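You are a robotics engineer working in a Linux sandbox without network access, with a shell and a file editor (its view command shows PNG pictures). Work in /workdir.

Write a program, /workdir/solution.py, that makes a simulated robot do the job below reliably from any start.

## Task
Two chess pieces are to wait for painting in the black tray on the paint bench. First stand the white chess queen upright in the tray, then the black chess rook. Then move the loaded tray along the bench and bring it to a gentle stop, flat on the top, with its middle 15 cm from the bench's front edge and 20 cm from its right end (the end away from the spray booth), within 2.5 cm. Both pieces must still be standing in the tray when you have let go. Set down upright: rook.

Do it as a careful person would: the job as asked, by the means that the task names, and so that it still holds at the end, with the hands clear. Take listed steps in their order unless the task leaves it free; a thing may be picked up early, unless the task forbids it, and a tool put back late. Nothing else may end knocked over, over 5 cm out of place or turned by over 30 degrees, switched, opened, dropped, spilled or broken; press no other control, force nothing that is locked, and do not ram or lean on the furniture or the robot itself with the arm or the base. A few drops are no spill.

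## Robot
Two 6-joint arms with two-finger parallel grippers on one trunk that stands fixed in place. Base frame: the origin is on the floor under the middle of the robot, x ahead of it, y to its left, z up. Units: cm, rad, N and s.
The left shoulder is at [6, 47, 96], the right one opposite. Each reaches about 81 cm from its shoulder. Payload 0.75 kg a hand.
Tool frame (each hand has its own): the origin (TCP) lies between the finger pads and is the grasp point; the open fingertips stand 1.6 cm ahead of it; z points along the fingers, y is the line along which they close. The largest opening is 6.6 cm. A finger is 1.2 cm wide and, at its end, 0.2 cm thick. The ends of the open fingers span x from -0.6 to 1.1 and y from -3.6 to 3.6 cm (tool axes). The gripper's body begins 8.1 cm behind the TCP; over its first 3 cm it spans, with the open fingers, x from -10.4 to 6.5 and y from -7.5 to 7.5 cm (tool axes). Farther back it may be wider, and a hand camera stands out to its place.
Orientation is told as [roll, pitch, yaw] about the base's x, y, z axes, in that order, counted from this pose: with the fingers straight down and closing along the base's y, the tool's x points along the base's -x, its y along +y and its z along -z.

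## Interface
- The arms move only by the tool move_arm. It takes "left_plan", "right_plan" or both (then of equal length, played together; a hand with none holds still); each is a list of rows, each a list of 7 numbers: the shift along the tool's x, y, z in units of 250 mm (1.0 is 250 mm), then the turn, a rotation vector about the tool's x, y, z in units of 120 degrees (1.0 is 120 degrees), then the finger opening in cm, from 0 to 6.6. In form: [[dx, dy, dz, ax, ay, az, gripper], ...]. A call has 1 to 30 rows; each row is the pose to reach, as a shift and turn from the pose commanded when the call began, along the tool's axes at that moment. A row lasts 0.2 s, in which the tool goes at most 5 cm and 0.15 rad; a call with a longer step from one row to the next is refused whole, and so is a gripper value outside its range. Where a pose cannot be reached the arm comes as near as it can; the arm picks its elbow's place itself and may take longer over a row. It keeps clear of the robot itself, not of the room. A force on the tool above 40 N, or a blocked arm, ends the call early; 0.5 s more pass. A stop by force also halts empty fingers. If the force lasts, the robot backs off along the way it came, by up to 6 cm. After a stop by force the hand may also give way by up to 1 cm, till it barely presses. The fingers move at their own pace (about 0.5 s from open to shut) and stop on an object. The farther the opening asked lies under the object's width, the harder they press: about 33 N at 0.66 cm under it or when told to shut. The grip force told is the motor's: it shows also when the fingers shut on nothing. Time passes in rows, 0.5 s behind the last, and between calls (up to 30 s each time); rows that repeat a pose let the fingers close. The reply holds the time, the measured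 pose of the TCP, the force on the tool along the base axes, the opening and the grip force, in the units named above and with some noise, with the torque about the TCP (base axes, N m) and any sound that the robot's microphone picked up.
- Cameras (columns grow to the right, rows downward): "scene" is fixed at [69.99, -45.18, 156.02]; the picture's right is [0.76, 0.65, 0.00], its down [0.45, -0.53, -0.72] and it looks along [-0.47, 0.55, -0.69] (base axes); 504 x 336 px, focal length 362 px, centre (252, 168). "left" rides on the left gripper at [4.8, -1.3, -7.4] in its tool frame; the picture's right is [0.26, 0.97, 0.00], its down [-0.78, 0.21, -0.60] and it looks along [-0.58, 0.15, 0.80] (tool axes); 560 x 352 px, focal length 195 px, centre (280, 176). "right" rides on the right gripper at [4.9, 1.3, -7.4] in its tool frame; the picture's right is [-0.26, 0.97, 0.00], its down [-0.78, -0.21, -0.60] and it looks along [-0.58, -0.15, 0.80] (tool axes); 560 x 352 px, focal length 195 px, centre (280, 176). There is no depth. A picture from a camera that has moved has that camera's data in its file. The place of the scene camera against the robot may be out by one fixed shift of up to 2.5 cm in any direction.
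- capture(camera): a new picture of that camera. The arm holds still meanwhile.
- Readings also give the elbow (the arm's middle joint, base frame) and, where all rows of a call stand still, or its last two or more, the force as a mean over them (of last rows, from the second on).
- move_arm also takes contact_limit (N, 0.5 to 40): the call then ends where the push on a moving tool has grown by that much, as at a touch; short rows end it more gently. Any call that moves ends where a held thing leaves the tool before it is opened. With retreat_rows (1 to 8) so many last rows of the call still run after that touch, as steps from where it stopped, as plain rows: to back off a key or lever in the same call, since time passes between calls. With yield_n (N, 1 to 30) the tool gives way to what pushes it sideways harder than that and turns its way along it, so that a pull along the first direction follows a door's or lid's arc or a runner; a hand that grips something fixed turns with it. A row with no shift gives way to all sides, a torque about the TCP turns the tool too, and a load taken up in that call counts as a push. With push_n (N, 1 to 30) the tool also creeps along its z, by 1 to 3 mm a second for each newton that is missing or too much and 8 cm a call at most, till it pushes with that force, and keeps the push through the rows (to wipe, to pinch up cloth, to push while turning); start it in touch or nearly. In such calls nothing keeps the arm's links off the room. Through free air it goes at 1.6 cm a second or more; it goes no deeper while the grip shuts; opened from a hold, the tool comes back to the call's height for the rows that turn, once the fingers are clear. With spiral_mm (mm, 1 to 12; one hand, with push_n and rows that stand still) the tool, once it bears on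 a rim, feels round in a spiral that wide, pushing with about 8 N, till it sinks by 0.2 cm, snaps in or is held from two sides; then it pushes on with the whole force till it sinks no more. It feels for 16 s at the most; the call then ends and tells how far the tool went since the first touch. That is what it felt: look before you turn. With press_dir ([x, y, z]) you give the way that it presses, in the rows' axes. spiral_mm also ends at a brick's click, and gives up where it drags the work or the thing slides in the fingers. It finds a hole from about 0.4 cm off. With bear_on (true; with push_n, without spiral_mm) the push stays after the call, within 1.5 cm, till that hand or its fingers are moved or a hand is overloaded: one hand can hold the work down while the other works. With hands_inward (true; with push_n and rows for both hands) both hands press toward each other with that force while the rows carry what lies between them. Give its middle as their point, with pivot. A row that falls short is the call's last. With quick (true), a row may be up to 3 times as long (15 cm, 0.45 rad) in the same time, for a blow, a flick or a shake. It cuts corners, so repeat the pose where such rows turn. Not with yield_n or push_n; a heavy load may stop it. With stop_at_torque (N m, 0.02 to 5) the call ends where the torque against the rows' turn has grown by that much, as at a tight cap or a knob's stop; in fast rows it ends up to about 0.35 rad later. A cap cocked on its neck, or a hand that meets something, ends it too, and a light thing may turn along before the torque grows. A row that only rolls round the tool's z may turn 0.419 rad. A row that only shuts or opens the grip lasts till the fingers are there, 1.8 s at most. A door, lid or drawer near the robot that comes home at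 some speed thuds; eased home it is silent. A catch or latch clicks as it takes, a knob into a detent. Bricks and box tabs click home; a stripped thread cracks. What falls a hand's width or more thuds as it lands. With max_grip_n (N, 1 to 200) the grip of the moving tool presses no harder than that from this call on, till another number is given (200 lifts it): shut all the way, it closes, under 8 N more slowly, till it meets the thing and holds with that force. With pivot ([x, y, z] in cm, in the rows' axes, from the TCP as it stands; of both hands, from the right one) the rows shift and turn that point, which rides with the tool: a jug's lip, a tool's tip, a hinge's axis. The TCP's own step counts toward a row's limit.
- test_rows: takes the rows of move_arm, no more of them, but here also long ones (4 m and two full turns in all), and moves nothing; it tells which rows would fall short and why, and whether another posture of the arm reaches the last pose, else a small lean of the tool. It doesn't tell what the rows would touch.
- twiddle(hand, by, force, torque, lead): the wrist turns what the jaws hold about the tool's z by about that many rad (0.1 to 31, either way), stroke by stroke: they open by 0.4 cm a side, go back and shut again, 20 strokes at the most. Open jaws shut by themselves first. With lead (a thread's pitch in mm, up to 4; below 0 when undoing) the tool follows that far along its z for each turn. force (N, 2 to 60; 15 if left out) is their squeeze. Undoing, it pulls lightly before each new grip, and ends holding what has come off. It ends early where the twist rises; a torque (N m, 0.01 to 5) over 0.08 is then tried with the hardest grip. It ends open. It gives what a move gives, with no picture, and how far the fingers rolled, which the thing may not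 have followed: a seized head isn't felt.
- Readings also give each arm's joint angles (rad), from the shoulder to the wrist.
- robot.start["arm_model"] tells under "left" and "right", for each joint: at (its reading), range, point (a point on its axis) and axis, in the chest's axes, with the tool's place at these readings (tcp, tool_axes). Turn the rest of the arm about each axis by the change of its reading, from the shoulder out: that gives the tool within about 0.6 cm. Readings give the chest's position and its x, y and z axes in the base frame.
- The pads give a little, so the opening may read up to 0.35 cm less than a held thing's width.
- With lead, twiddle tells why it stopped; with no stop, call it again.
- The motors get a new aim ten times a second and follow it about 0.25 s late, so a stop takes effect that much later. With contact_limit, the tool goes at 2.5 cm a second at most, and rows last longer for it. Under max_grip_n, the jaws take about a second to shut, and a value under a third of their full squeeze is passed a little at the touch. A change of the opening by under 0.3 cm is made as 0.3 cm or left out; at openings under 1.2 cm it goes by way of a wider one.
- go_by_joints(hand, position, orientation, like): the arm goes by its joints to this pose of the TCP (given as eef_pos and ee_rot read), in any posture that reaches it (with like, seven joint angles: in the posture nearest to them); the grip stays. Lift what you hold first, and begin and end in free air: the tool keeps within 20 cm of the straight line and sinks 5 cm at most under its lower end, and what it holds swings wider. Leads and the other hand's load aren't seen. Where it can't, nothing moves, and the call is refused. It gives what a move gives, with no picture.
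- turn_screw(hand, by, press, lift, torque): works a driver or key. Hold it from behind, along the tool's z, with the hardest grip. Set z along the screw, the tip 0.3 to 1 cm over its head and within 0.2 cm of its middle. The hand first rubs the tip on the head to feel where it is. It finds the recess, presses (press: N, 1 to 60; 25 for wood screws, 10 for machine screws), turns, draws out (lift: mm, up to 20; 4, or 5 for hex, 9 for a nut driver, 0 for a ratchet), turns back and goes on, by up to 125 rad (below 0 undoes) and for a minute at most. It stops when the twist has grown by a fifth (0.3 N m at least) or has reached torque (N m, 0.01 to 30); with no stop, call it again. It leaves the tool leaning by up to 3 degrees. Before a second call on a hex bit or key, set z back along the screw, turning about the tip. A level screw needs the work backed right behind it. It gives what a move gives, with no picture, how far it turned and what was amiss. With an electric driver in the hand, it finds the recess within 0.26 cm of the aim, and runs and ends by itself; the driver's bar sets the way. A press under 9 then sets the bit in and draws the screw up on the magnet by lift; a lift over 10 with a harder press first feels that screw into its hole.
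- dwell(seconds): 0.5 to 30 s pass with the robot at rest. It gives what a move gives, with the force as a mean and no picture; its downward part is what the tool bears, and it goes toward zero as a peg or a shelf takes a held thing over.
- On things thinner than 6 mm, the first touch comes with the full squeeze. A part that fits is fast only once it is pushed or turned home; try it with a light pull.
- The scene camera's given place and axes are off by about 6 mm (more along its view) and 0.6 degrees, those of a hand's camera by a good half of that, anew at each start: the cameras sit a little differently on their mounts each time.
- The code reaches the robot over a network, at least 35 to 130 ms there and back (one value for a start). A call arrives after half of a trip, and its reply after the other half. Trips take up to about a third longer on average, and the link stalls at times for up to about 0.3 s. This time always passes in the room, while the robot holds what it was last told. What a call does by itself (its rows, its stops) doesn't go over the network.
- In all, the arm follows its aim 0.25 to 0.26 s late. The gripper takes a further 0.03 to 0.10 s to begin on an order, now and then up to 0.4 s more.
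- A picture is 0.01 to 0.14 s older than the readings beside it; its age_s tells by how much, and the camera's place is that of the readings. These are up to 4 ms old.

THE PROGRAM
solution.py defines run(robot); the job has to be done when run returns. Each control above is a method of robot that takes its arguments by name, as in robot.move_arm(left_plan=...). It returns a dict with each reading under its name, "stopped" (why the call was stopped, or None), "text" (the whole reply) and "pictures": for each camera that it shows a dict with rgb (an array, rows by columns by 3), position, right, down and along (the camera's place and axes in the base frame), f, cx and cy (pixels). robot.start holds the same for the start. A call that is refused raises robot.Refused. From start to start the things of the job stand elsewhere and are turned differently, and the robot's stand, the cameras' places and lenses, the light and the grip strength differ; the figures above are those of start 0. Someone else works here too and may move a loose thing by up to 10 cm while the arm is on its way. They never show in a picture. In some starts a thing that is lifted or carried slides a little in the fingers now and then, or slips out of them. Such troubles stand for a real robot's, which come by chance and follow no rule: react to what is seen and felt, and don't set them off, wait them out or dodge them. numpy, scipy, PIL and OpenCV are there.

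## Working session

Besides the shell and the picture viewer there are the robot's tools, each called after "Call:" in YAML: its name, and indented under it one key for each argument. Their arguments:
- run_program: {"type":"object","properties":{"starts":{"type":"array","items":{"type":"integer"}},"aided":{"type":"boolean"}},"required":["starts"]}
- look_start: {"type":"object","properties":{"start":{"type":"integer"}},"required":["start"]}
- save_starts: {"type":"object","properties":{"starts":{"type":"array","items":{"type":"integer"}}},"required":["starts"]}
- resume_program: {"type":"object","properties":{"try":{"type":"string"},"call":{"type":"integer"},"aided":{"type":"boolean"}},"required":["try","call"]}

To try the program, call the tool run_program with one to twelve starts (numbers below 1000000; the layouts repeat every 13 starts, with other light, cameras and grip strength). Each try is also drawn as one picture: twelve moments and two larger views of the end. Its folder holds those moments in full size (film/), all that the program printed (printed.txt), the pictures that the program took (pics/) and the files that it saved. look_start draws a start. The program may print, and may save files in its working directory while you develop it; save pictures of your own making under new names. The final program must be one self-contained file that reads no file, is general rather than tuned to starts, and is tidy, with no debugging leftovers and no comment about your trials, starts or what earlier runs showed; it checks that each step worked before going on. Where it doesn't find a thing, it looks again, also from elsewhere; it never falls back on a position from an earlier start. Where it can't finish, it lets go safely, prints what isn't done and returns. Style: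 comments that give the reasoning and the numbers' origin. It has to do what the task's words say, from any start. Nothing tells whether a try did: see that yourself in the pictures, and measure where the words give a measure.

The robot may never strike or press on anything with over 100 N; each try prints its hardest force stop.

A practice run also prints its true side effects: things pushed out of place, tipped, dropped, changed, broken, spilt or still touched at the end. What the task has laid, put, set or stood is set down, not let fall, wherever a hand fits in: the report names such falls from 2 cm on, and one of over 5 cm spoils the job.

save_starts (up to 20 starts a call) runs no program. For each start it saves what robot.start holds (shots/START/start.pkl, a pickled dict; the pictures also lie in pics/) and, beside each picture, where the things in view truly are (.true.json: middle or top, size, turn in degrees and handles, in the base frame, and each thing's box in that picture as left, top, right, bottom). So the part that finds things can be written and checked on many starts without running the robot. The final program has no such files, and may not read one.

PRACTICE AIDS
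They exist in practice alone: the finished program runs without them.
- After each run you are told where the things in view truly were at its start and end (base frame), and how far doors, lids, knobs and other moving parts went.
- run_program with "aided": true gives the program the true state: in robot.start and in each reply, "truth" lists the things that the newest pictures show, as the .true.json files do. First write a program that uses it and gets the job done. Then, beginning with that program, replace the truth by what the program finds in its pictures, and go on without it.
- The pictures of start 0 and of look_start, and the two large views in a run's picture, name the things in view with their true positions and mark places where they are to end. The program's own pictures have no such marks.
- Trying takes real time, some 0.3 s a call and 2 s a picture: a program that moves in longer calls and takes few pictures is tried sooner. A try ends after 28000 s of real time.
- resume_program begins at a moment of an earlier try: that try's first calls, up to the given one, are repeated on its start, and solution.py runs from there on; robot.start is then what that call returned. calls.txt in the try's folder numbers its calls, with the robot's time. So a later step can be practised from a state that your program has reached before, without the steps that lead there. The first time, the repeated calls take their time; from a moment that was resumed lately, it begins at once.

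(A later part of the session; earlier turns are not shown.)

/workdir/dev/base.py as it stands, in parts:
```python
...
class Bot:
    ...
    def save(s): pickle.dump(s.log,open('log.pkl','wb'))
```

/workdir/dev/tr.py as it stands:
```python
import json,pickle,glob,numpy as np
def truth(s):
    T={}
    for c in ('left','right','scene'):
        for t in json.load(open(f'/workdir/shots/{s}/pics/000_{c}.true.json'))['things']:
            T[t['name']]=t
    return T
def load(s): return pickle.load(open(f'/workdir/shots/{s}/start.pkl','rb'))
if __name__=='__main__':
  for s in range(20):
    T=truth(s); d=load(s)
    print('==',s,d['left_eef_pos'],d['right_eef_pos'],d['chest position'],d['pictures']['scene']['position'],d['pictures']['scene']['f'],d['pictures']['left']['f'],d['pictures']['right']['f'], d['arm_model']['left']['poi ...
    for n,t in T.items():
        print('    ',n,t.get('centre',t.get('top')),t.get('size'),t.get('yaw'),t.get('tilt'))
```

Call:
run_program:
  starts: [0]
  aided: true

```text
start 0: the program ran to its end; ended at 82 s after 92 calls; force stops 0; side effects: none; picture: runs/002_start0/film.png
truly, at the start (base frame, cm): printed queen middle [25.6, 10.1, 92.9], turned -157.0 degrees; vat top [45.9, 12.9, 90.4], turned 90.0 degrees; printed rook middle [42.1, -10.7, 92.3], turned 168.0 degrees; resin vat middle [45.9, 12.9, 91.5], turned 90.0 degrees; paint bench front top top [38.5, 12.5, 90.0], turned -90.0 degrees; printed mount middle [40.5, -19.5, 91.0], turned 90.0 degrees; sponge middle [57.0, -10.0, 91.6]; paint bench second drawer middle [45.0, 7.3, 76.8], slid to 0.0 (shut 0.0, open 36.0)
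truly, at the end (base frame, cm): printed queen middle [25.6, 10.1, 92.9], turned -157.0 degrees; vat top [45.9, 12.9, 90.4], turned 90.0 degrees; printed rook middle [42.1, -10.7, 92.3], turned 168.0 degrees; resin vat middle [45.9, 12.9, 91.5], turned 90.0 degrees; paint bench front top top [38.5, 12.5, 90.0], turned -90.0 degrees; printed mount middle [40.5, -19.5, 91.0], turned 90.0 degrees; paint bench second drawer middle [45.0, 7.3, 76.8], slid to 0.0 (shut 0.0, open 36.0); sponge middle [57.0, -10.0, 91.6]
truly, parts that move: paint bench second drawer slides from 0 (shut) to 360 (open) mm: 0 at the start, 0 to 0 on the way, 0 at the end; spray booth power switch turns from -11 (shut) to 11 (open) degrees: -11 at the start, -11 to -11 on the way, -11 at the end; spray cleaner trigger turns from 0 (shut) to 20 (open) degrees: -0 at the start, -0 to -0 on the way, -0 at the end
.05 -0.06] rot err [0.24 0.15 0.  ] F [9.2, -15.3, 3.7] w 6.59 0.1 None []
left t 72.0 to [ 25.6  10.1 100. ] err [-0.58  0.64  1.09] rot err [-0.83 -0.4  -0.12] F [-7.0, 12.5, -3.0] w 6.59 0.0 None []
left t 72.8 to [ 25.6  10.1 100. ] err [-0.1  -0.05 -0.12] rot err [ 0.14  0.09 -0.11] F [-9.2, 15.6, -5.6] w 6.59 0.0 None []
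left t 74.9 to [ 22  16 102] err [ 0.25 -0.38 -0.57] rot err [0.83 0.29 0.11] F [5.2, -13.9, 4.1] w 6.59 0.1 None []
left t 75.7 to [ 22  16 102] err [ 0.02 -0.04  0.05] rot err [-0.49 -0.08 -0.23] F [5.7, -13.7, 4.0] w 6.59 0.1 None []
left t 77.0 to [ 24  13 100] err [-0.27  0.6   0.43] rot err [-0.34 -0.1   0.23] F [-6.7, 11.0, -4.0] w 6.59 0.1 None []
left t 77.8 to [ 24  13 100] err [0.01 0.   0.  ] rot err [-0.12 -0.13 -0.32] F [-7.5, 10.9, -4.0] w 6.59 0.1 None []
left t 80.3 to [ 30  17 120] err [-0.8  -1.   -3.21] rot err [-5.87 -6.16 -4.49] F [-15.3, 17.8, -19.0] w 6.59 0.0 None []
left t 81.2 to [ 30  17 120] err [-0.76 -0.95 -3.17] rot err [-5.79 -6.14 -4.45] F [-13.6, 15.9, -17.4] w 6.59 0.1 None []
{'stopped': None, 'text': 'left hand would fall short: row 2 (row 2: joint 5 at its end (1 is at the shoulder); short by 49.1 cm and 0.0 rad; no clear posture reaches the last pose from here)', 'left hand would fall short': 'row 2 (row 2: joint 5 at its end (1 is at the shoulder); short by 49.1 cm and 0.0 rad; no clear posture reaches the last pose from here)', 'truth': [{'name': 'printed queen', 'centre': [25.6, 10.1, 92.9], 'size': [2.6, 2.5, 5.8], 'yaw': -157.0, 'tilt': 0, 'foot_top_z': [90.0, 95.8]}, {'name': 'vat', 'top': [45.9, 12.9, 90.4], 'size': [10.9, 7.5], 'yaw': 90.0}, {'name': 'printed rook', 'centre': [42.1, -10.7, 92.3], 'size': [2.6, 2.5, 4.6], 'yaw': 168.0, 'tilt': 0, 'foot_top_z': [90.0, 94.6]}, {'name': 'resin vat', 'centre': [45.9, 12.9, 91.5], 'size': [16.0, 11.0, 3.0], 'yaw': 90.0, 'tilt': 0, 'foot_top_z': [90.0, 93.0]}, {'name': 'paint bench front top', 'top': [38.5, 12.5, 90.0], 'size': [65.0, 27.0], 'yaw': -90.0}, {'name': 'printed mount', 'centre': [40.5, -19.5, 91.0], 'size': [5.0, 3.6, 2.0], 'yaw': 90.0, 'tilt': 0, 'foot_top_z': [90.0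, 92.0]}, {'name': 'paint bench second drawer', 'centre': [45.0, 7.3, 76.8], 'handles': [[21.9, 7.3, 78.5]], 'moves': 'slides', 'axis': [-1.0, 0.0, 0.0], 'now': 0.0, 'shut_open': [0.0, 36.0]}, {'name': 'sponge', 'centre': [57.0, -10.0, 91.6], 'corners': [[53.3, -6.1, 90.3], [54.8, -14.9, 90.3], [60.7, -13.9, 90.3], [59.2, -5.1, 91.7]], 'top_z': 93.2}], 'pictures': {}}
```

```bash
cd /workdir; ls runs/002_start0 runs/002_start0/pics | head -40; cut -c1-260 runs/002_start0/printed.txt | head -120; head -20 runs/002_start0/calls.txt
```

```text
runs/002_start0:
calls.txt
film
film.png
log.pkl
pics
printed.txt
solution.py

runs/002_start0/pics:
000_left.json
000_left.png
000_right.json
000_right.png
000_scene.json
000_scene.png
001_scene.json
001_scene.png
005_right.json
005_right.png
009_right.json
009_right.png
012_right.json
012_right.png
016_right.json
016_right.png
019_right.json
019_right.png
022_right.json
022_right.png
026_right.json
026_right.png
029_right.json
029_right.png
032_right.json
032_right.png
036_right.json
036_right.png
039_right.json
039_right.png
/workdir/runs/002_start0 True
['Refused', 'start']
taken
dict_keys(['stopped', 'text', 'taken', 'truth', 'pictures'])
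left t 2.3 to [ 25  30 115] err [ 0.4  -0.38 -0.03] rot err [0.   0.11 0.  ] F [8.4, -10.7, 9.3] w 6.59 0.0 None []
t: 2.3
left_eef_pos: [25.4, 29.62, 114.97]
left_ee_rot: [0.0, 0.002, 0.0]
left_force: [8.4, -10.7, 9.3]
left_torque: [-0.13, -0.35, 0.09]
left_width: 6.59
left_gripper_force: 0.0
left_joint angles: [0.728, -0.284, 0.0, 1.569, 0.002, 1.859, 0.73]
left_elbow: [4.0, 48.81, 126.52]
right_eef_pos: [26.46, -11.79, 110.94]
right_ee_rot: [-0.009, 0.006, 0.0]
right_force: [-3.2, -5.5, -5.2]
right_torque: [0.18, -0.17, -0.04]
right_width: 6.59
right_gripper_force: 0.0
right_joint angles: [1.044, 0.195, 0.0, 1.152, 0.0, 1.803, 1.044]
right_elbow: [11.89, -36.9, 124.28]
left joints allow a turn about the tool's z of: [3.665, -2.269]
chest position: [-0.02, -0.01, 96.01]
chest axes: [[1.0, 0.0, 0.0], [0.0, 1.0, 0.0], [0.0, 0.0, 1.0]]
right t 3.3 to [ 30 -12 112] err [-0.28 -0.17  0.21] rot err [ 0.23 -0.11 -0.11] F [-10.6, -14.8, -11.7] w 6.59 0.1 None []
right t 4.1 to [ 30 -12 112] err [0.05 0.03 0.08] rot err [ 0.23 -0.11 -0.11] F [-11.5, -15.1, -13.1] w 6.59 0.1 None []
right t 5.5 to [ 36 -12 112] err [ 0.07 -0.01  0.13] rot err [0. 0. 0.] F [-16.3, -17.2, -15.7] w 6.59 0.1 None []
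right t 6.3 to [ 36 -12 112] err [ 0.13 -0.02  0.06] rot err [ 0.11 -0.11  0.  ] F [4.3, 4.6, 7.8] w 6.59 0.1 None []
right t 7.9 to [ 30 -12 112] err [ 0.35  0.35 -1.11] rot err [-1.32  0.91  0.41] F [13.2, 18.4, 10.7] w 6.59 0.0 None []
right t 8.7 to [ 30 -12 112] err [-0.02 -0.01  0.  ] rot err [-0.11  0.11  0.  ] F [12.3, 17.2, 11.6] w 6.59 0.0 None []
right t 10.1 to [ 30 -18 112] err [-0.21  0.27  0.1 ] rot err [ 0.11 -0.   -0.06] F [10.4, 13.8, 9.3] w 6.59 0.1 None []
right t 10.9 to [ 30 -18 112] err [ 0.01 -0.12 -0.08] rot err [ 0.11 -0.   -0.17] F [10.2, 13.4, 9.9] w 6.59 0.2 None []
right t 12.4 to [ 30 -12 112] err [-0.2  -0.56  0.82] rot err [ 1.2  -0.8   0.01] F [-9.5, -14.7, -12.3] w 6.59 0.0 None []
right t 13.3 to [ 30 -12 112] err [ 0.08 -0.13  0.06] rot err [-0.11 -0.29  0.11] F [-10.3, -15.3, -13.1] w 6.59 0.1 None []
right t 14.9 to [ 30 -12 106] err [ 0.33  0.46 -1.01] rot err [-1.32  0.8   0.12] F [10.8, 15.5, 5.8] w 6.59 0.1 None []
right t 15.7 to [ 30 -12 106] err [-0.05 -0.05 -0.06] rot err [-0.23  0.17 -0.29] F [11.0, 15.9, 7.0] w 6.59 0.0 None []
right t 18.3 to [ 36 -12 106] err [-0.59 -0.29  1.  ] rot err [ 1.35 -0.75  0.01] F [-8.3, -8.2, -4.8] w 6.59 0.1 None []
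right t 19.1 to [ 36 -12 106] err [ 0.01 -0.05  0.1 ] rot err [0.36 0.05 0.  ] F [-13.1, -14.7, -10.2] w 6.59 0.1 None []
right t 20.4 to [ 40 -12 102] err [-0.05  0.06 -0.07] rot err [-0.17  0.56  0.06] F [-13.3, -11.7, -4.6] w 6.59 0.0 None []
right t 21.3 to [ 40 -12 102] err [ 0.14 -0.04 -0.05] rot err [-0.49  0.07  0.06] F [-14.6, -13.5, -5.4] w 6.59 0.1 None []
right t 22.4 to [ 42.  -10.7  99. ] err [-0.2  -0.04 -0.15] rot err [ 0.21 -0.36 -0.06] F [-14.7, -13.7, -4.3] w 6.59 0.0 None []
right t 23.2 to [ 42.  -10.7  99. ] err [0.18 0.2  0.04] rot err [ 0.29 -0.44 -0.06] F [-16.1, -16.2, -7.4] w 6.59 0.1 None []
right t 25.1 to [ 40 -12 104] err [ 0.5  -0.05 -0.86] rot err [-1.27  1.24 -0.06] F [12.5, 12.5, 4.4] w 6.59 0.0 None []
right t 25.9 to [ 40 -12 104] err [-0.06 -0.02 -0.02] rot err [ 0.02  0.26 -0.01] F [11.8, 12.3, 5.3] w 6.59 0.1 None []
right t 27.3 to [ 38 -15 100] err [-0.12  0.05  0.11] rot err [ 0.34 -0.47  0.12] F [9.9, 11.2, 2.7] w 6.59 0.0 None []
right t 28.1 to [ 38 -15 100] err [-0.22 -0.09  0.03] rot err [-0.03 -0.11  0.  ] F [-4.0, -2.9, -7.4] w 6.59 0.0 None []
right t 29.3 to [ 40 -13  98] err [-0.15 -0.28  0.82] rot err [ 0.55 -0.26  0.05] F [-9.8, -7.8, -2.4] w 6.59 0.1 None []
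right t 30.1 to [ 40 -13  98] err [ 0.16  0.06 -0.08] rot err [ 0.34  0.02 -0.03] F [-8.5, -9.3, -0.9] w 6.59 0.1 None []
right t 32.5 to [ 40   0 104] err [-0.02  0.09  0.02] rot err [-0.01 -0.57 -0.19] F [-11.4, -17.5, -7.8] w 6.59 0.0 None []
right t 33.3 to [ 40   0 104] err [-0.05  0.27  0.1 ] rot err [-0.11 -0.04  0.29] F [-12.0, -16.9, -7.9] w 6.59 0.0 None []
right t 34.6 to [ 42   4 102] err [ 0.22 -0.19 -0.07] rot err [ 0.08  0.19 -0.18] F [-14.3, -21.8, -8.5] w 6.59 0.0 None []
right t 35.5 to [ 42   4 102] err [ 0.09  0.04 -0.12] rot err [-0.21  0.1  -0.08] F [-14.9, -22.7, -9.0] w 6.59 0.1 None []
right t 37.4 to [ 35   0 110] err [ 0.15  0.72 -1.61] rot err [-1.35  0.61  0.39] F [12.7, 20.3, 6.5] w 6.59 0.0 None []
right t 38.3 to [ 35   0 110] err [-0.23  0.02  0.05] rot err [-0.04  0.04 -0.06] F [11.5, 21.0, 8.9] w 6.59 0.1 None []
right t 39.8 to [ 30   0 115] err [ 2.28 -0.79 -0.83] rot err [ 12.89 -10.12  -0.54] F [-7.8, -13.2, -9.2] w 6.59 0.0 None []
right t 40.8 to [ 30   0 115] err [ 2.18 -0.79 -1.09] rot err [12.43 -9.77 -0.27] F [-6.5, -12.7, -8.6] w 6.59 0.0 None []
right t 42.0 to [ 30 -10 120] err [ 1.85  8.75 -5.86] rot err [ 20.69 -24.4   21.25] F [-4.0, -5.6, -2.2] w 6.59 0.0 None []
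right t 43.1 to [ 30 -10 120] err [ 1.89  8.56 -6.66] rot err [ 19.44 -22.81  20.86] F [-2.3, -3.1, -4.6] w 6.59 0.0 None []
right t 46.9 to [ 25 -30 115] err [ 0.16 -0.05  0.09] rot err [ 0.92 -0.23 -0.23] F [8.1, 8.4, 7.2] w 6.59 0.0 None []
left t 49.1 to [ 30  17 112] err [-0.36  0.3   0.09] rot err [-0.17  0.   -0.11] F [-9.4, 13.9, -11.8] w 6.59 0.0 None []
left t 49.9 to [ 30  17 112] err [-0.08 -0.15 -0.02] rot err [-0.17  0.   -0.23] F [-12.3, 13.3, -11.5] w 6.59 0.1 None []
left t 51.4 to [ 36  17 112] err [ 0.04 -0.05 -0.01] rot err [ 0.12 -0.17  0.29] F [-15.1, 15.1, -14.4] w 6.59 0.0 None []
left t 52.2 to [ 36  17 112] err [ 0.14 -0.04  0.04] rot err [ 0.12 -0.17  0.29] F [-11.9, 11.7, -11.1] w 6.59 0.1 None []
left t 54.7 to [ 30  17 112] err [ 0.34 -0.2  -0.83] rot err [0.98 0.96 0.23] F [13.2, -15.8, 11.3] w 6.59 0.1 None []
left t 55.6 to [ 30  17 112] err [-0.06  0.13  0.04] rot err [-0.08  0.08 -0.06] F [13.7, -15.8, 11.7] w 6.59 0.1 None []
left t 57.3 to [ 38  20 108] err [-0.38  0.24  0.91] rot err [-0.94 -0.59 -0.35] F [-13.5, 9.9, -7.7] w 6.59 0.0 None []
left t 58.1 to [ 38  20 108] err [-0.03  0.03 -0.02] rot err [-0.12 -0.2   0.  ] F [-12.8, 11.1, -7.2] w 6.59 0.0 None []
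left t 60.0 to [ 45  13 102] err [ 0.21 -0.12  0.08] rot err [ 0.08 -0.08  0.17] F [-22.7, 21.1, -10.9] w 6.59 0.0 None []
left t 60.9 to [ 45  13 102] err [ 0.13 -0.09 -0.38] rot err [ 0.29  0.28 -0.06] F [13.5, -10.9, 9.4] w 6.59 0.1 None []
left t 62.8 to [ 43  15 102] err [ 0.09 -0.19 -1.  ] rot err [ 0.89  1.14 -0.34] F [14.6, -14.3, 2.8] w 6.59 0.1 None []
left t 63.6 to [ 43  15 102] err [-0.01  0.13  0.04] rot err [-0.09 -0.23 -0.12] F [14.5, -12.7, 5.1] w 6.59 0.0 None []
left t 66.0 to [ 40   0 104] err [-0.16  0.19  1.23] rot err [-0.99 -1.24  0.37] F [-13.8, 19.6, -9.0] w 6.59 0.0 None []
left t 66.9 to [ 40   0 104] err [-0.09 -0.11  0.14] rot err [-0.02  0.11 -0.17] F [-14.5, 18.5, -7.2] w 6.59 0.0 None []
left t 69.9 to [ 24  13 104] err [ 0.53 -0.38 -0.78] rot err [ 0.7  -0.03  0.23] F [9.2, -16.5, 3.6] w 6.59 0.2 None []
left t 70.7 to [ 24  13 104] err [-0.12  0.05 -0.06] rot err [0.24 0.15 0.  ] F [9.2, -15.3, 3.7] w 6.59 0.1 None []
left t 72.0 to [ 25.6  10.1 100. ] err [-0.58  0.64  1.09] rot err [-0.83 -0.4  -0.12] F [-7.0, 12.5, -3.0] w 6.59 0.0 None []
left t 72.8 to [ 25.6  10.1 100. ] err [-0.1  -0.05 -0.12] rot err [ 0.14  0.09 -0.11] F [-9.2, 15.6, -5.6] w 6.59 0.0 None []
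left t 74.9 to [ 22  16 102] err [ 0.25 -0.38 -0.57] rot err [0.83 0.29 0.11] F [5.2, -13.9, 4.1] w 6.59 0.1 None []
left t 75.7 to [ 22  16 102] err [ 0.02 -0.04  0.05] rot err [-0.49 -0.08 -0.23] F [5.7, -13.7, 4.0] w 6.59 0.1 None []
left t 77.0 to [ 24  13 100] err [-0.27  0.6   0.43] rot err [-0.34 -0.1   0.23] F [-6.7, 11.0, -4.0] w 6.59 0.1 None []
left t 77.8 to [ 24  13 100] err [0.01 0.   0.  ] rot err [-0.12 -0.13 -0.32] F [-7.5, 10.9, -4.0] w 6.59 0.1 None []
left t 80.3 to [ 30  17 120] err [-0.8  -1.   -3.21] rot err [-5.87 -6.16 -4.49] F [-15.3, 17.8, -19.0] w 6.59 0.0 None []
left t 81.2 to [ 30  17 120] err [-0.76 -0.95 -3.17] rot err [-5.79 -6.14 -4.45] F [-13.6, 15.9, -17.4] w 6.59 0.1 None []
{'stopped': None, 'text': 'left hand would fall short: row 2 (row 2: joint 5 at its end (1 is at the shoulder); short by 49.1 cm and 0.0 rad; no clear posture reaches the last pose from here)', 'left hand would fall short': 'row 2 (row 2: joint 5 at its end (1
1 0.1 s capture
2 2.3 s move_arm
3 3.3 s move_arm
4 4.1 s move_arm
5 4.2 s capture
6 5.5 s move_arm
7 6.3 s move_arm
8 6.5 s capture
9 7.9 s move_arm
10 8.7 s move_arm
11 8.8 s capture
12 10.1 s move_arm
13 10.9 s move_arm
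14 11.0 s capture
15 12.4 s move_arm
16 13.3 s move_arm
17 13.4 s capture
18 14.9 s move_arm
19 15.7 s move_arm
20 15.8 s capture
```

View /workdir/runs/002_start0/film.png

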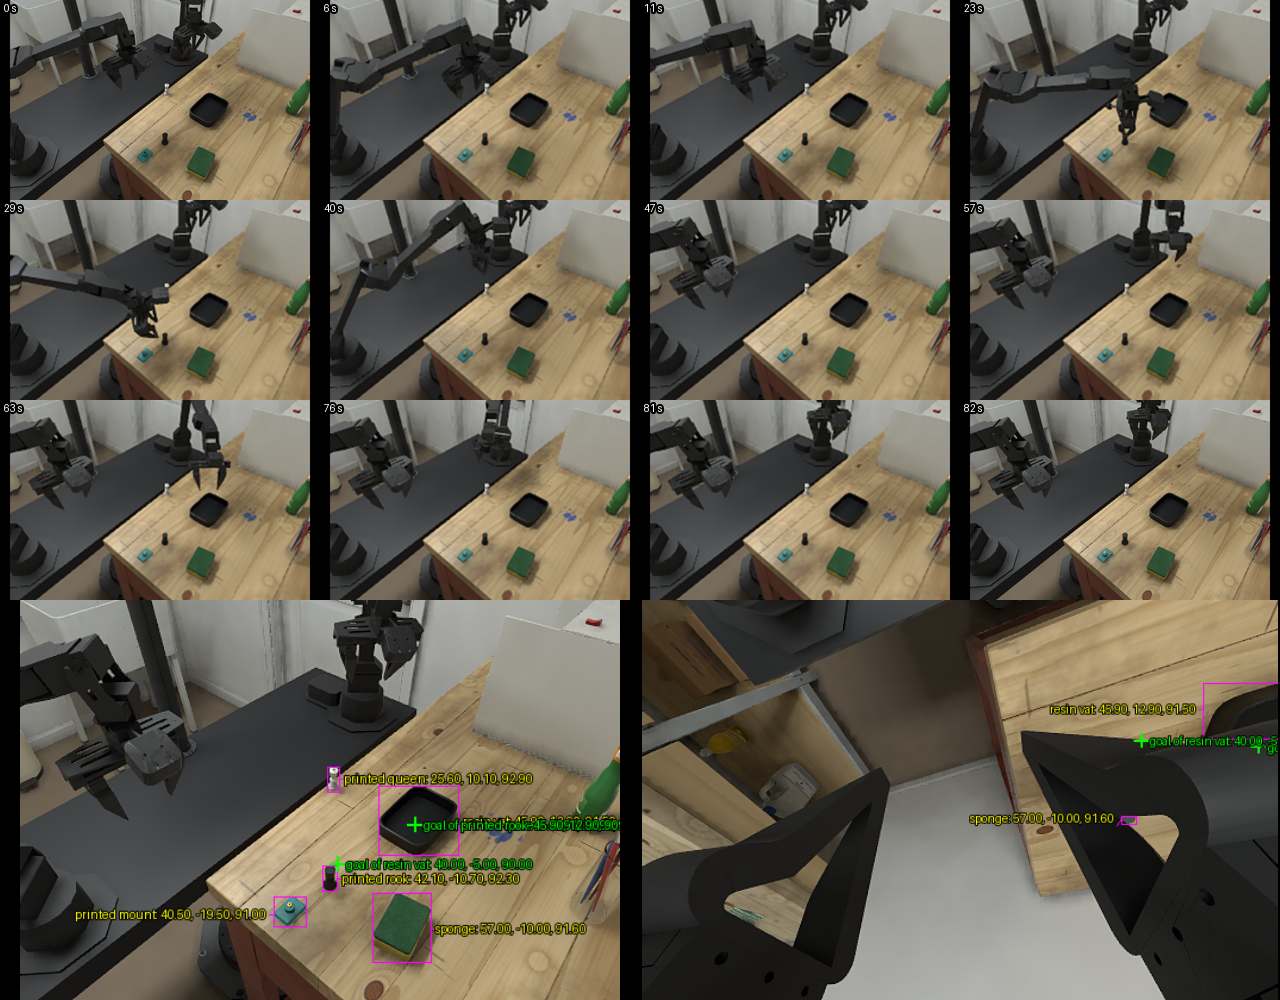

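```bash
cd /workdir; cat > dev/mont.py <<'E'
import sys,glob,numpy as np,cv2
from PIL import Image
def mont(ims,cols,out,labels=None):
    H=max(i.shape[0] for i in ims); W=max(i.shape[1] for i in ims)
    rows=(len(ims)+cols-1)//cols
    M=np.zeros((rows*H,cols*W,3),np.uint8)
    for k,i in enumerate(ims):
        i=np.ascontiguousarray(i).copy()
        if i.ndim==2: i=np.dstack([i]*3)
        if labels: cv2.putText(i,str(labels[k]),(4,16),0,0.5,(255,0,255),2)
        M[k//cols*H:k//cols*H+i.shape[0],k%cols*W:k%cols*W+i.shape[1]]=i
    Image.fromarray(M).save(out)
if __name__=='__main__':
    fs=sys.argv[3:]
    mont([np.array(Image.open(f).convert('RGB')) for f in fs],int(sys.argv[2]),sys.argv[1],[f.split('/')[-1] for f in fs])
E
ls runs/002_start0/pics/*.png | xargs -n1 basename | tr '\n' ' '; python3 dev/mont.py dev/m1.png 3 $(ls runs/002_start0/pics/*right.png | sed -n '2p;7,14p'); python3 dev/mont.py dev/m2.png 3 $(ls runs/002_start0/pics/*left.png | sed -n '4,12p')
```

```text
000_left.png 000_right.png 000_scene.png 001_scene.png 005_right.png 009_right.png 012_right.png 016_right.png 019_right.png 022_right.png 026_right.png 029_right.png 032_right.png 036_right.png 039_right.png 043_right.png 046_right.png 050_right.png 053_right.png 057_right.png 060_right.png 065_left.png 069_left.png 072_left.png 076_left.png 079_left.png 083_left.png 086_left.png 090_left.png 093_left.png 097_left.png 100_left.png 104_left.png 105_scene.png 
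```

View /workdir/dev/m1.png

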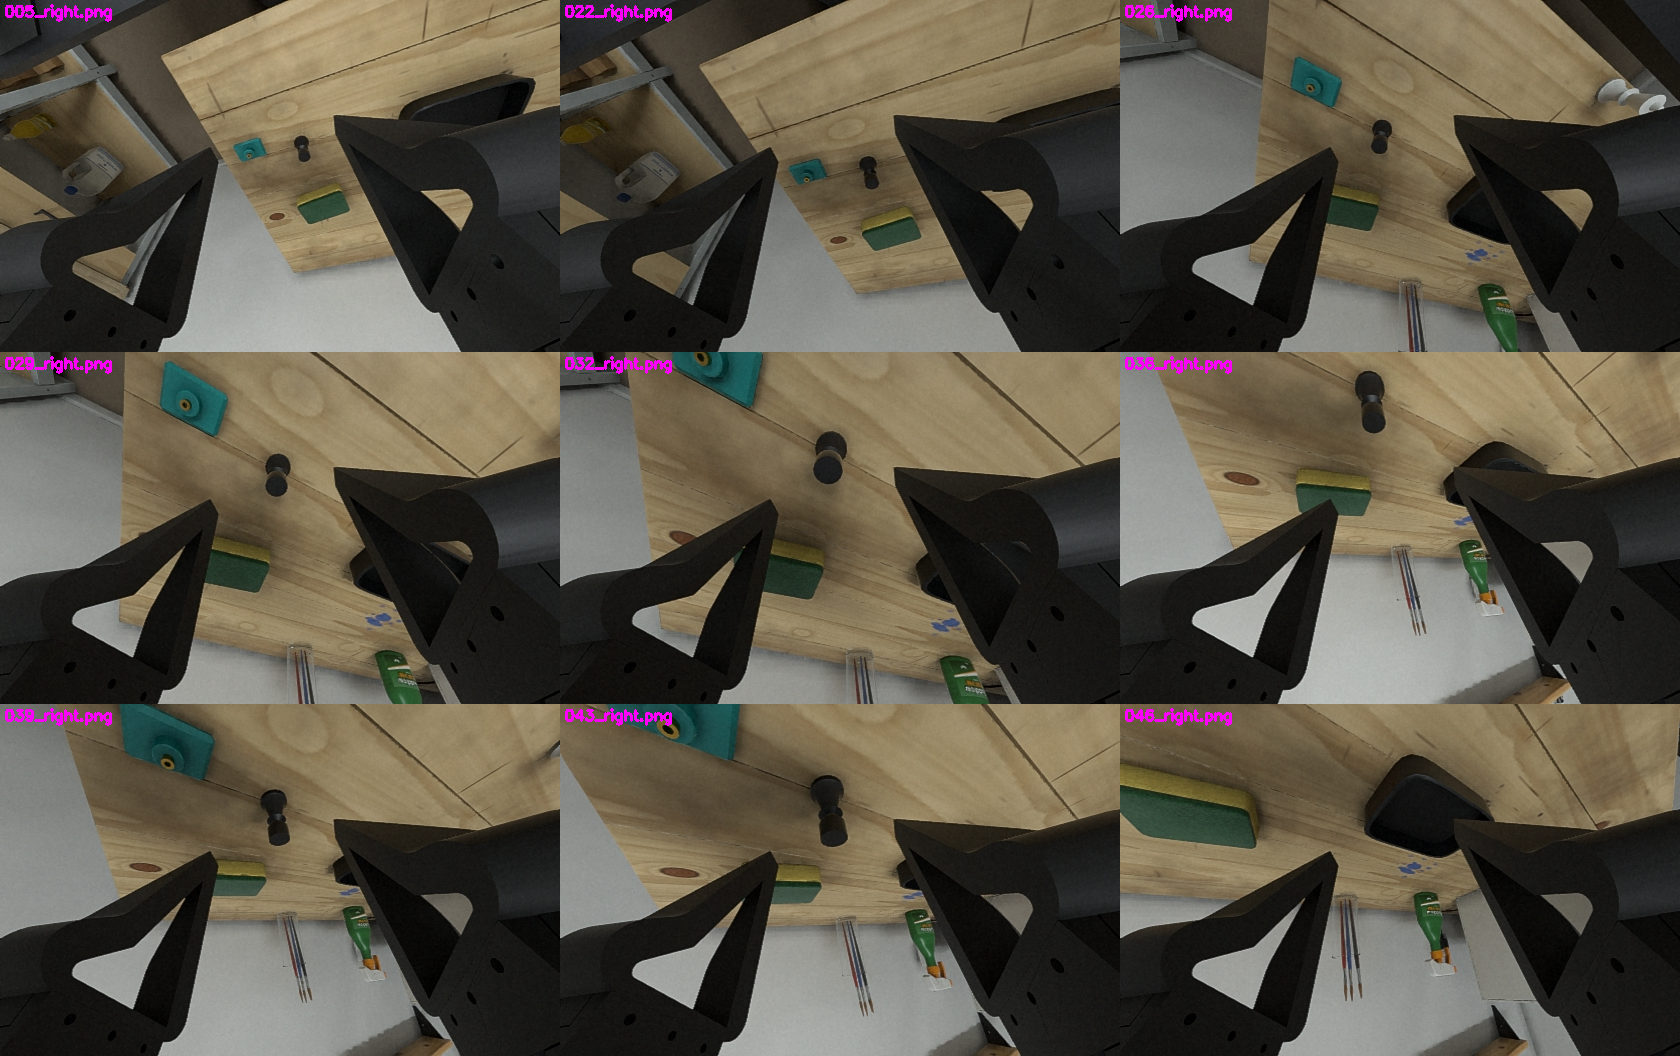

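View /workdir/dev/m2.png

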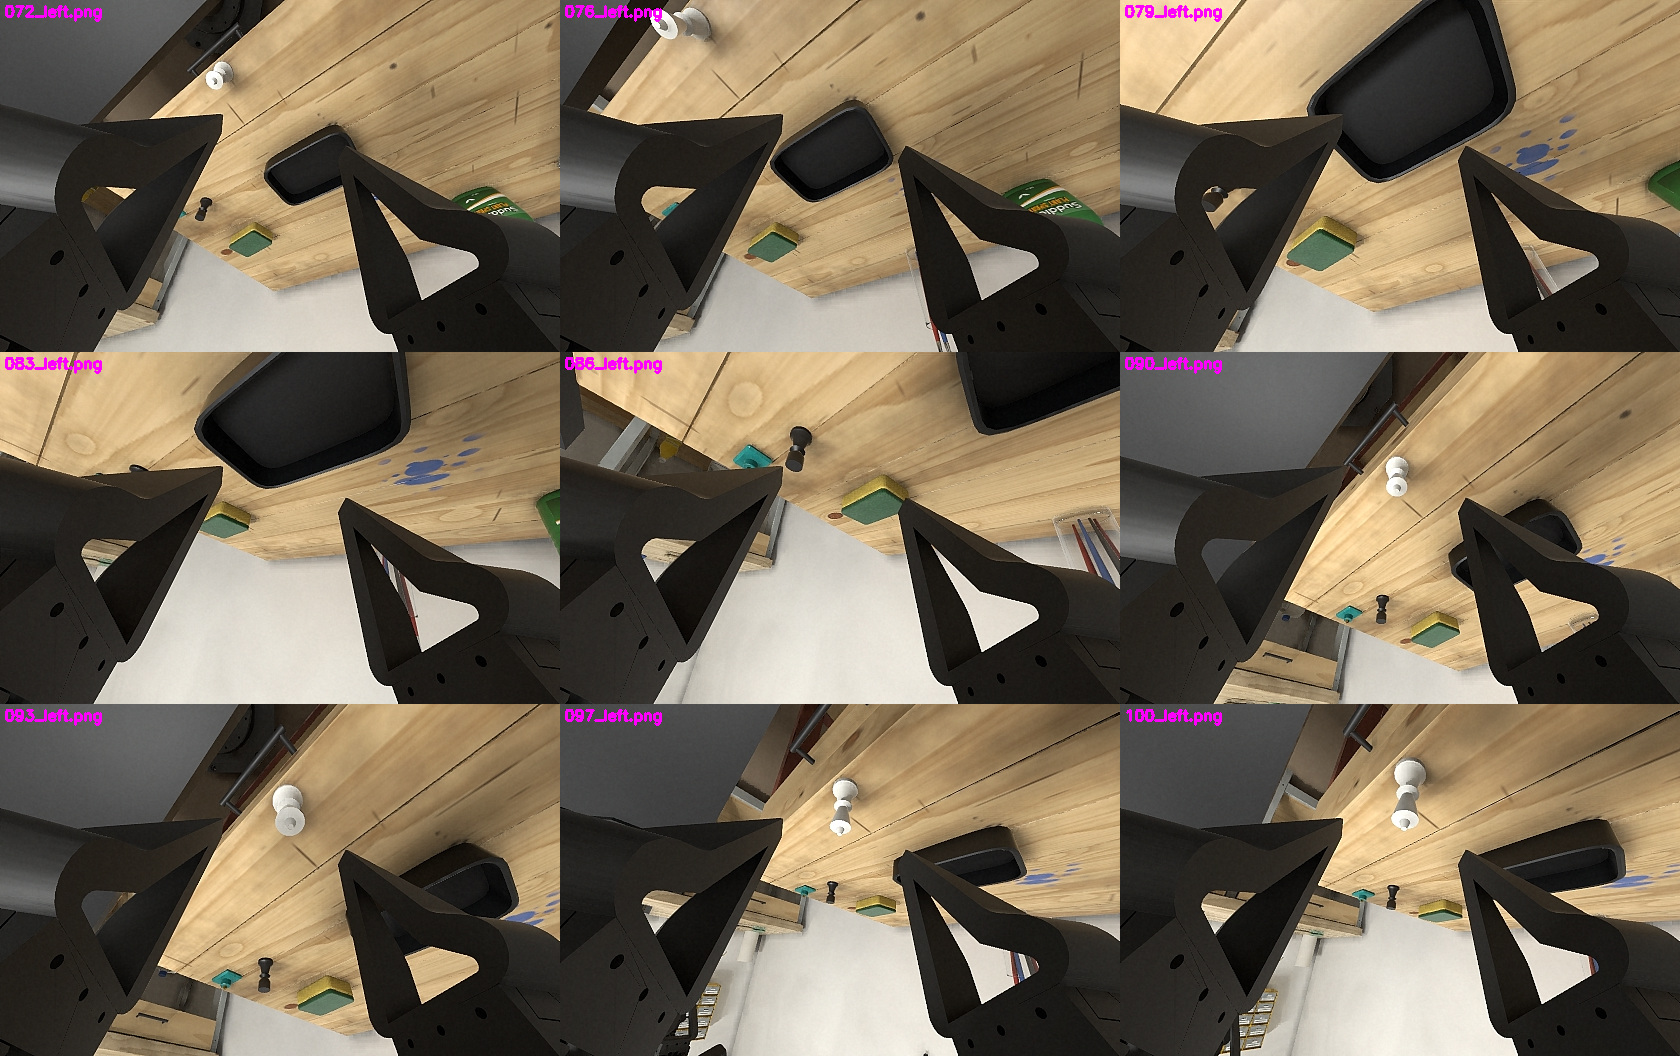

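```bash
cd /workdir; cat > dev/ortho.py <<'E'
import numpy as np,cv2,sys
sys.path.insert(0,'/workdir/dev')
from tr import *; from mont import mont
def proj(p,P):
    d=np.asarray(P,float)-p['position']
    z=d@p['along']
    return np.stack([p['cx']+p['f']*(d@p['right'])/z,p['cy']+p['f']*(d@p['down'])/z],-1),z
def ortho(p,z=90,x0=10,x1=95,y0=-40,y1=60,s=5):
    X,Y=np.meshgrid(np.arange(x0,x1,1/s),np.arange(y0,y1,1/s),indexing='ij')
    uv,zz=proj(p,np.stack([X,Y,0*X+z],-1)); uv[zz<0]=-10
    return cv2.remap(p['rgb'],(uv[...,0]-.5).astype('f'),(uv[...,1]-.5).astype('f'),cv2.INTER_LINEAR)
if __name__=='__main__':
  ims=[]
  for s in (0,13,3,4,8,12):
    p=load(s)['pictures']['scene']; o=ortho(p); T=truth(s)
    for x in range(10,95,5): cv2.line(o,(0,(x-10)*5),(8 if x%10 else 20,(x-10)*5),(255,255,0)); 
    for x in range(10,95,10): cv2.putText(o,str(x),(20,(x-10)*5+4),0,.4,(255,255,0))
    for y in range(-40,60,5): cv2.line(o,((y+40)*5,0),((y+40)*5,8 if y%10 else 20),(255,255,0))
    for y in range(-40,60,10): cv2.putText(o,str(y),((y+40)*5-8,32),0,.4,(255,255,0))
    for n,t in T.items():
        c=t.get('centre',t.get('top')); cv2.drawMarker(o,(int((c[1]+40)*5),int((c[0]-10)*5)),(255,0,255),0,8)
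    c=T['paint bench front top']['top']
    cv2.rectangle(o,(int((c[1]-32.5+40)*5),int((c[0]-13.5-10)*5)),(int((c[1]+32.5+40)*5),int((c[0]+13.5-10)*5)),(0,255,255))
    ims.append(o)
  mont(ims,3,'/workdir/dev/m1.png',[0,13,3,4,8,12])
E
python3 dev/ortho.py
```

```text
(no output)
```

View /workdir/dev/m1.png

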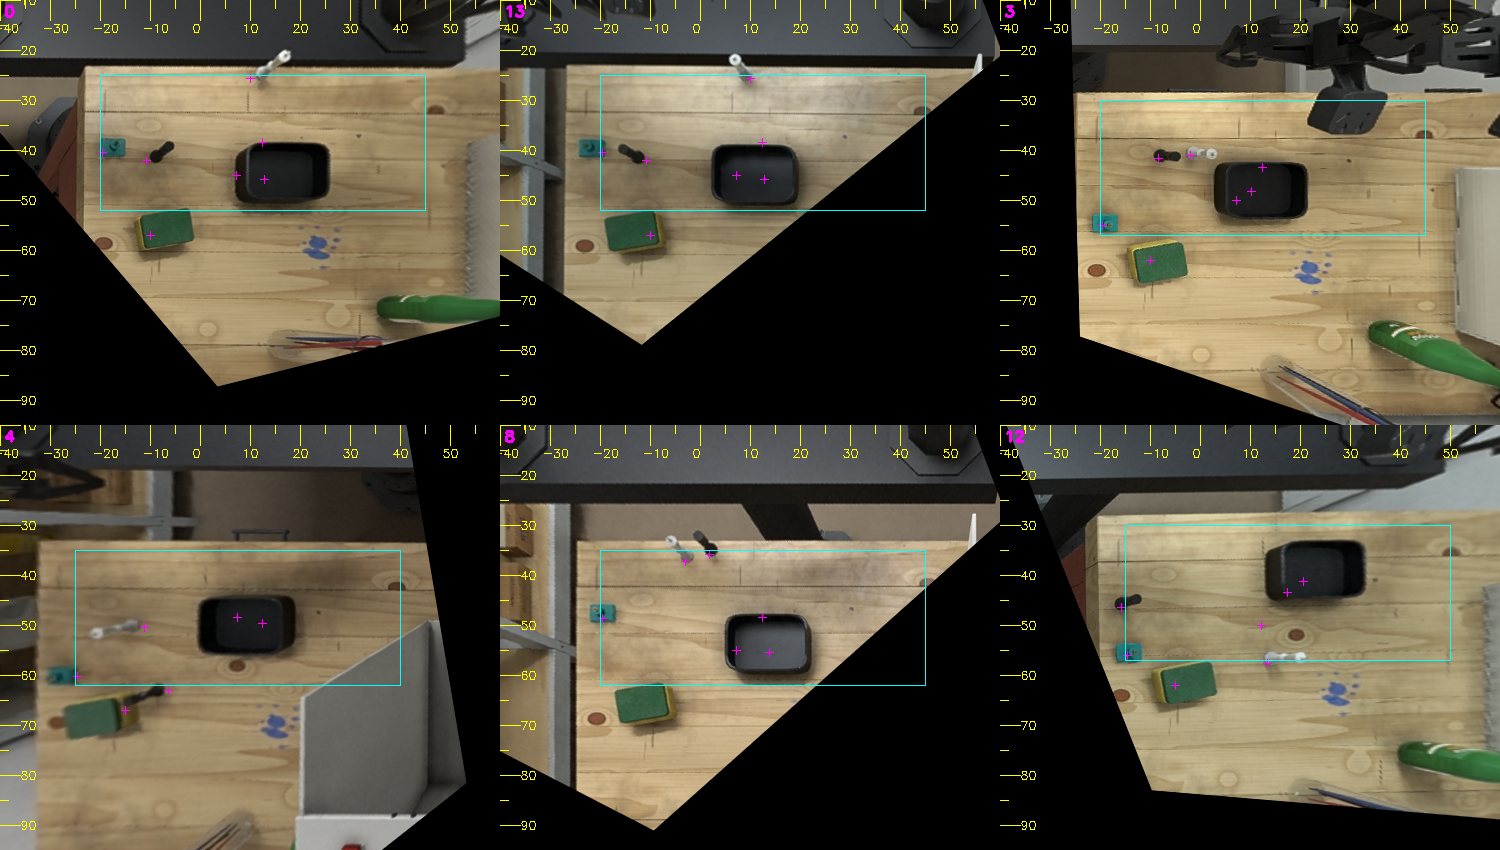

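```bash
cd /workdir; cat > dev/ba0.py <<'E'
import numpy as np,cv2,sys,pickle,json,glob
sys.path.insert(0,'/workdir/dev')
from ortho import *; from base import *
from PIL import Image
L=pickle.load(open('runs/002_start0/log.pkl','rb'))
print(L[1][2].keys(), L[1][2]['pictures'].keys())
P=[(c,r['pictures'][c],r['truth']) for c,t,r in L]
ims=[ortho(p,s=5,x0=15,x1=85,y0=-35,y1=45) for c,p,t in P]
mont(ims[:16],4,'dev/m1.png',range(16))
E
python3 dev/ba0.py
```

```text
dict_keys(['stopped', 'text', 'taken', 'truth', 'pictures']) dict_keys(['right'])
```

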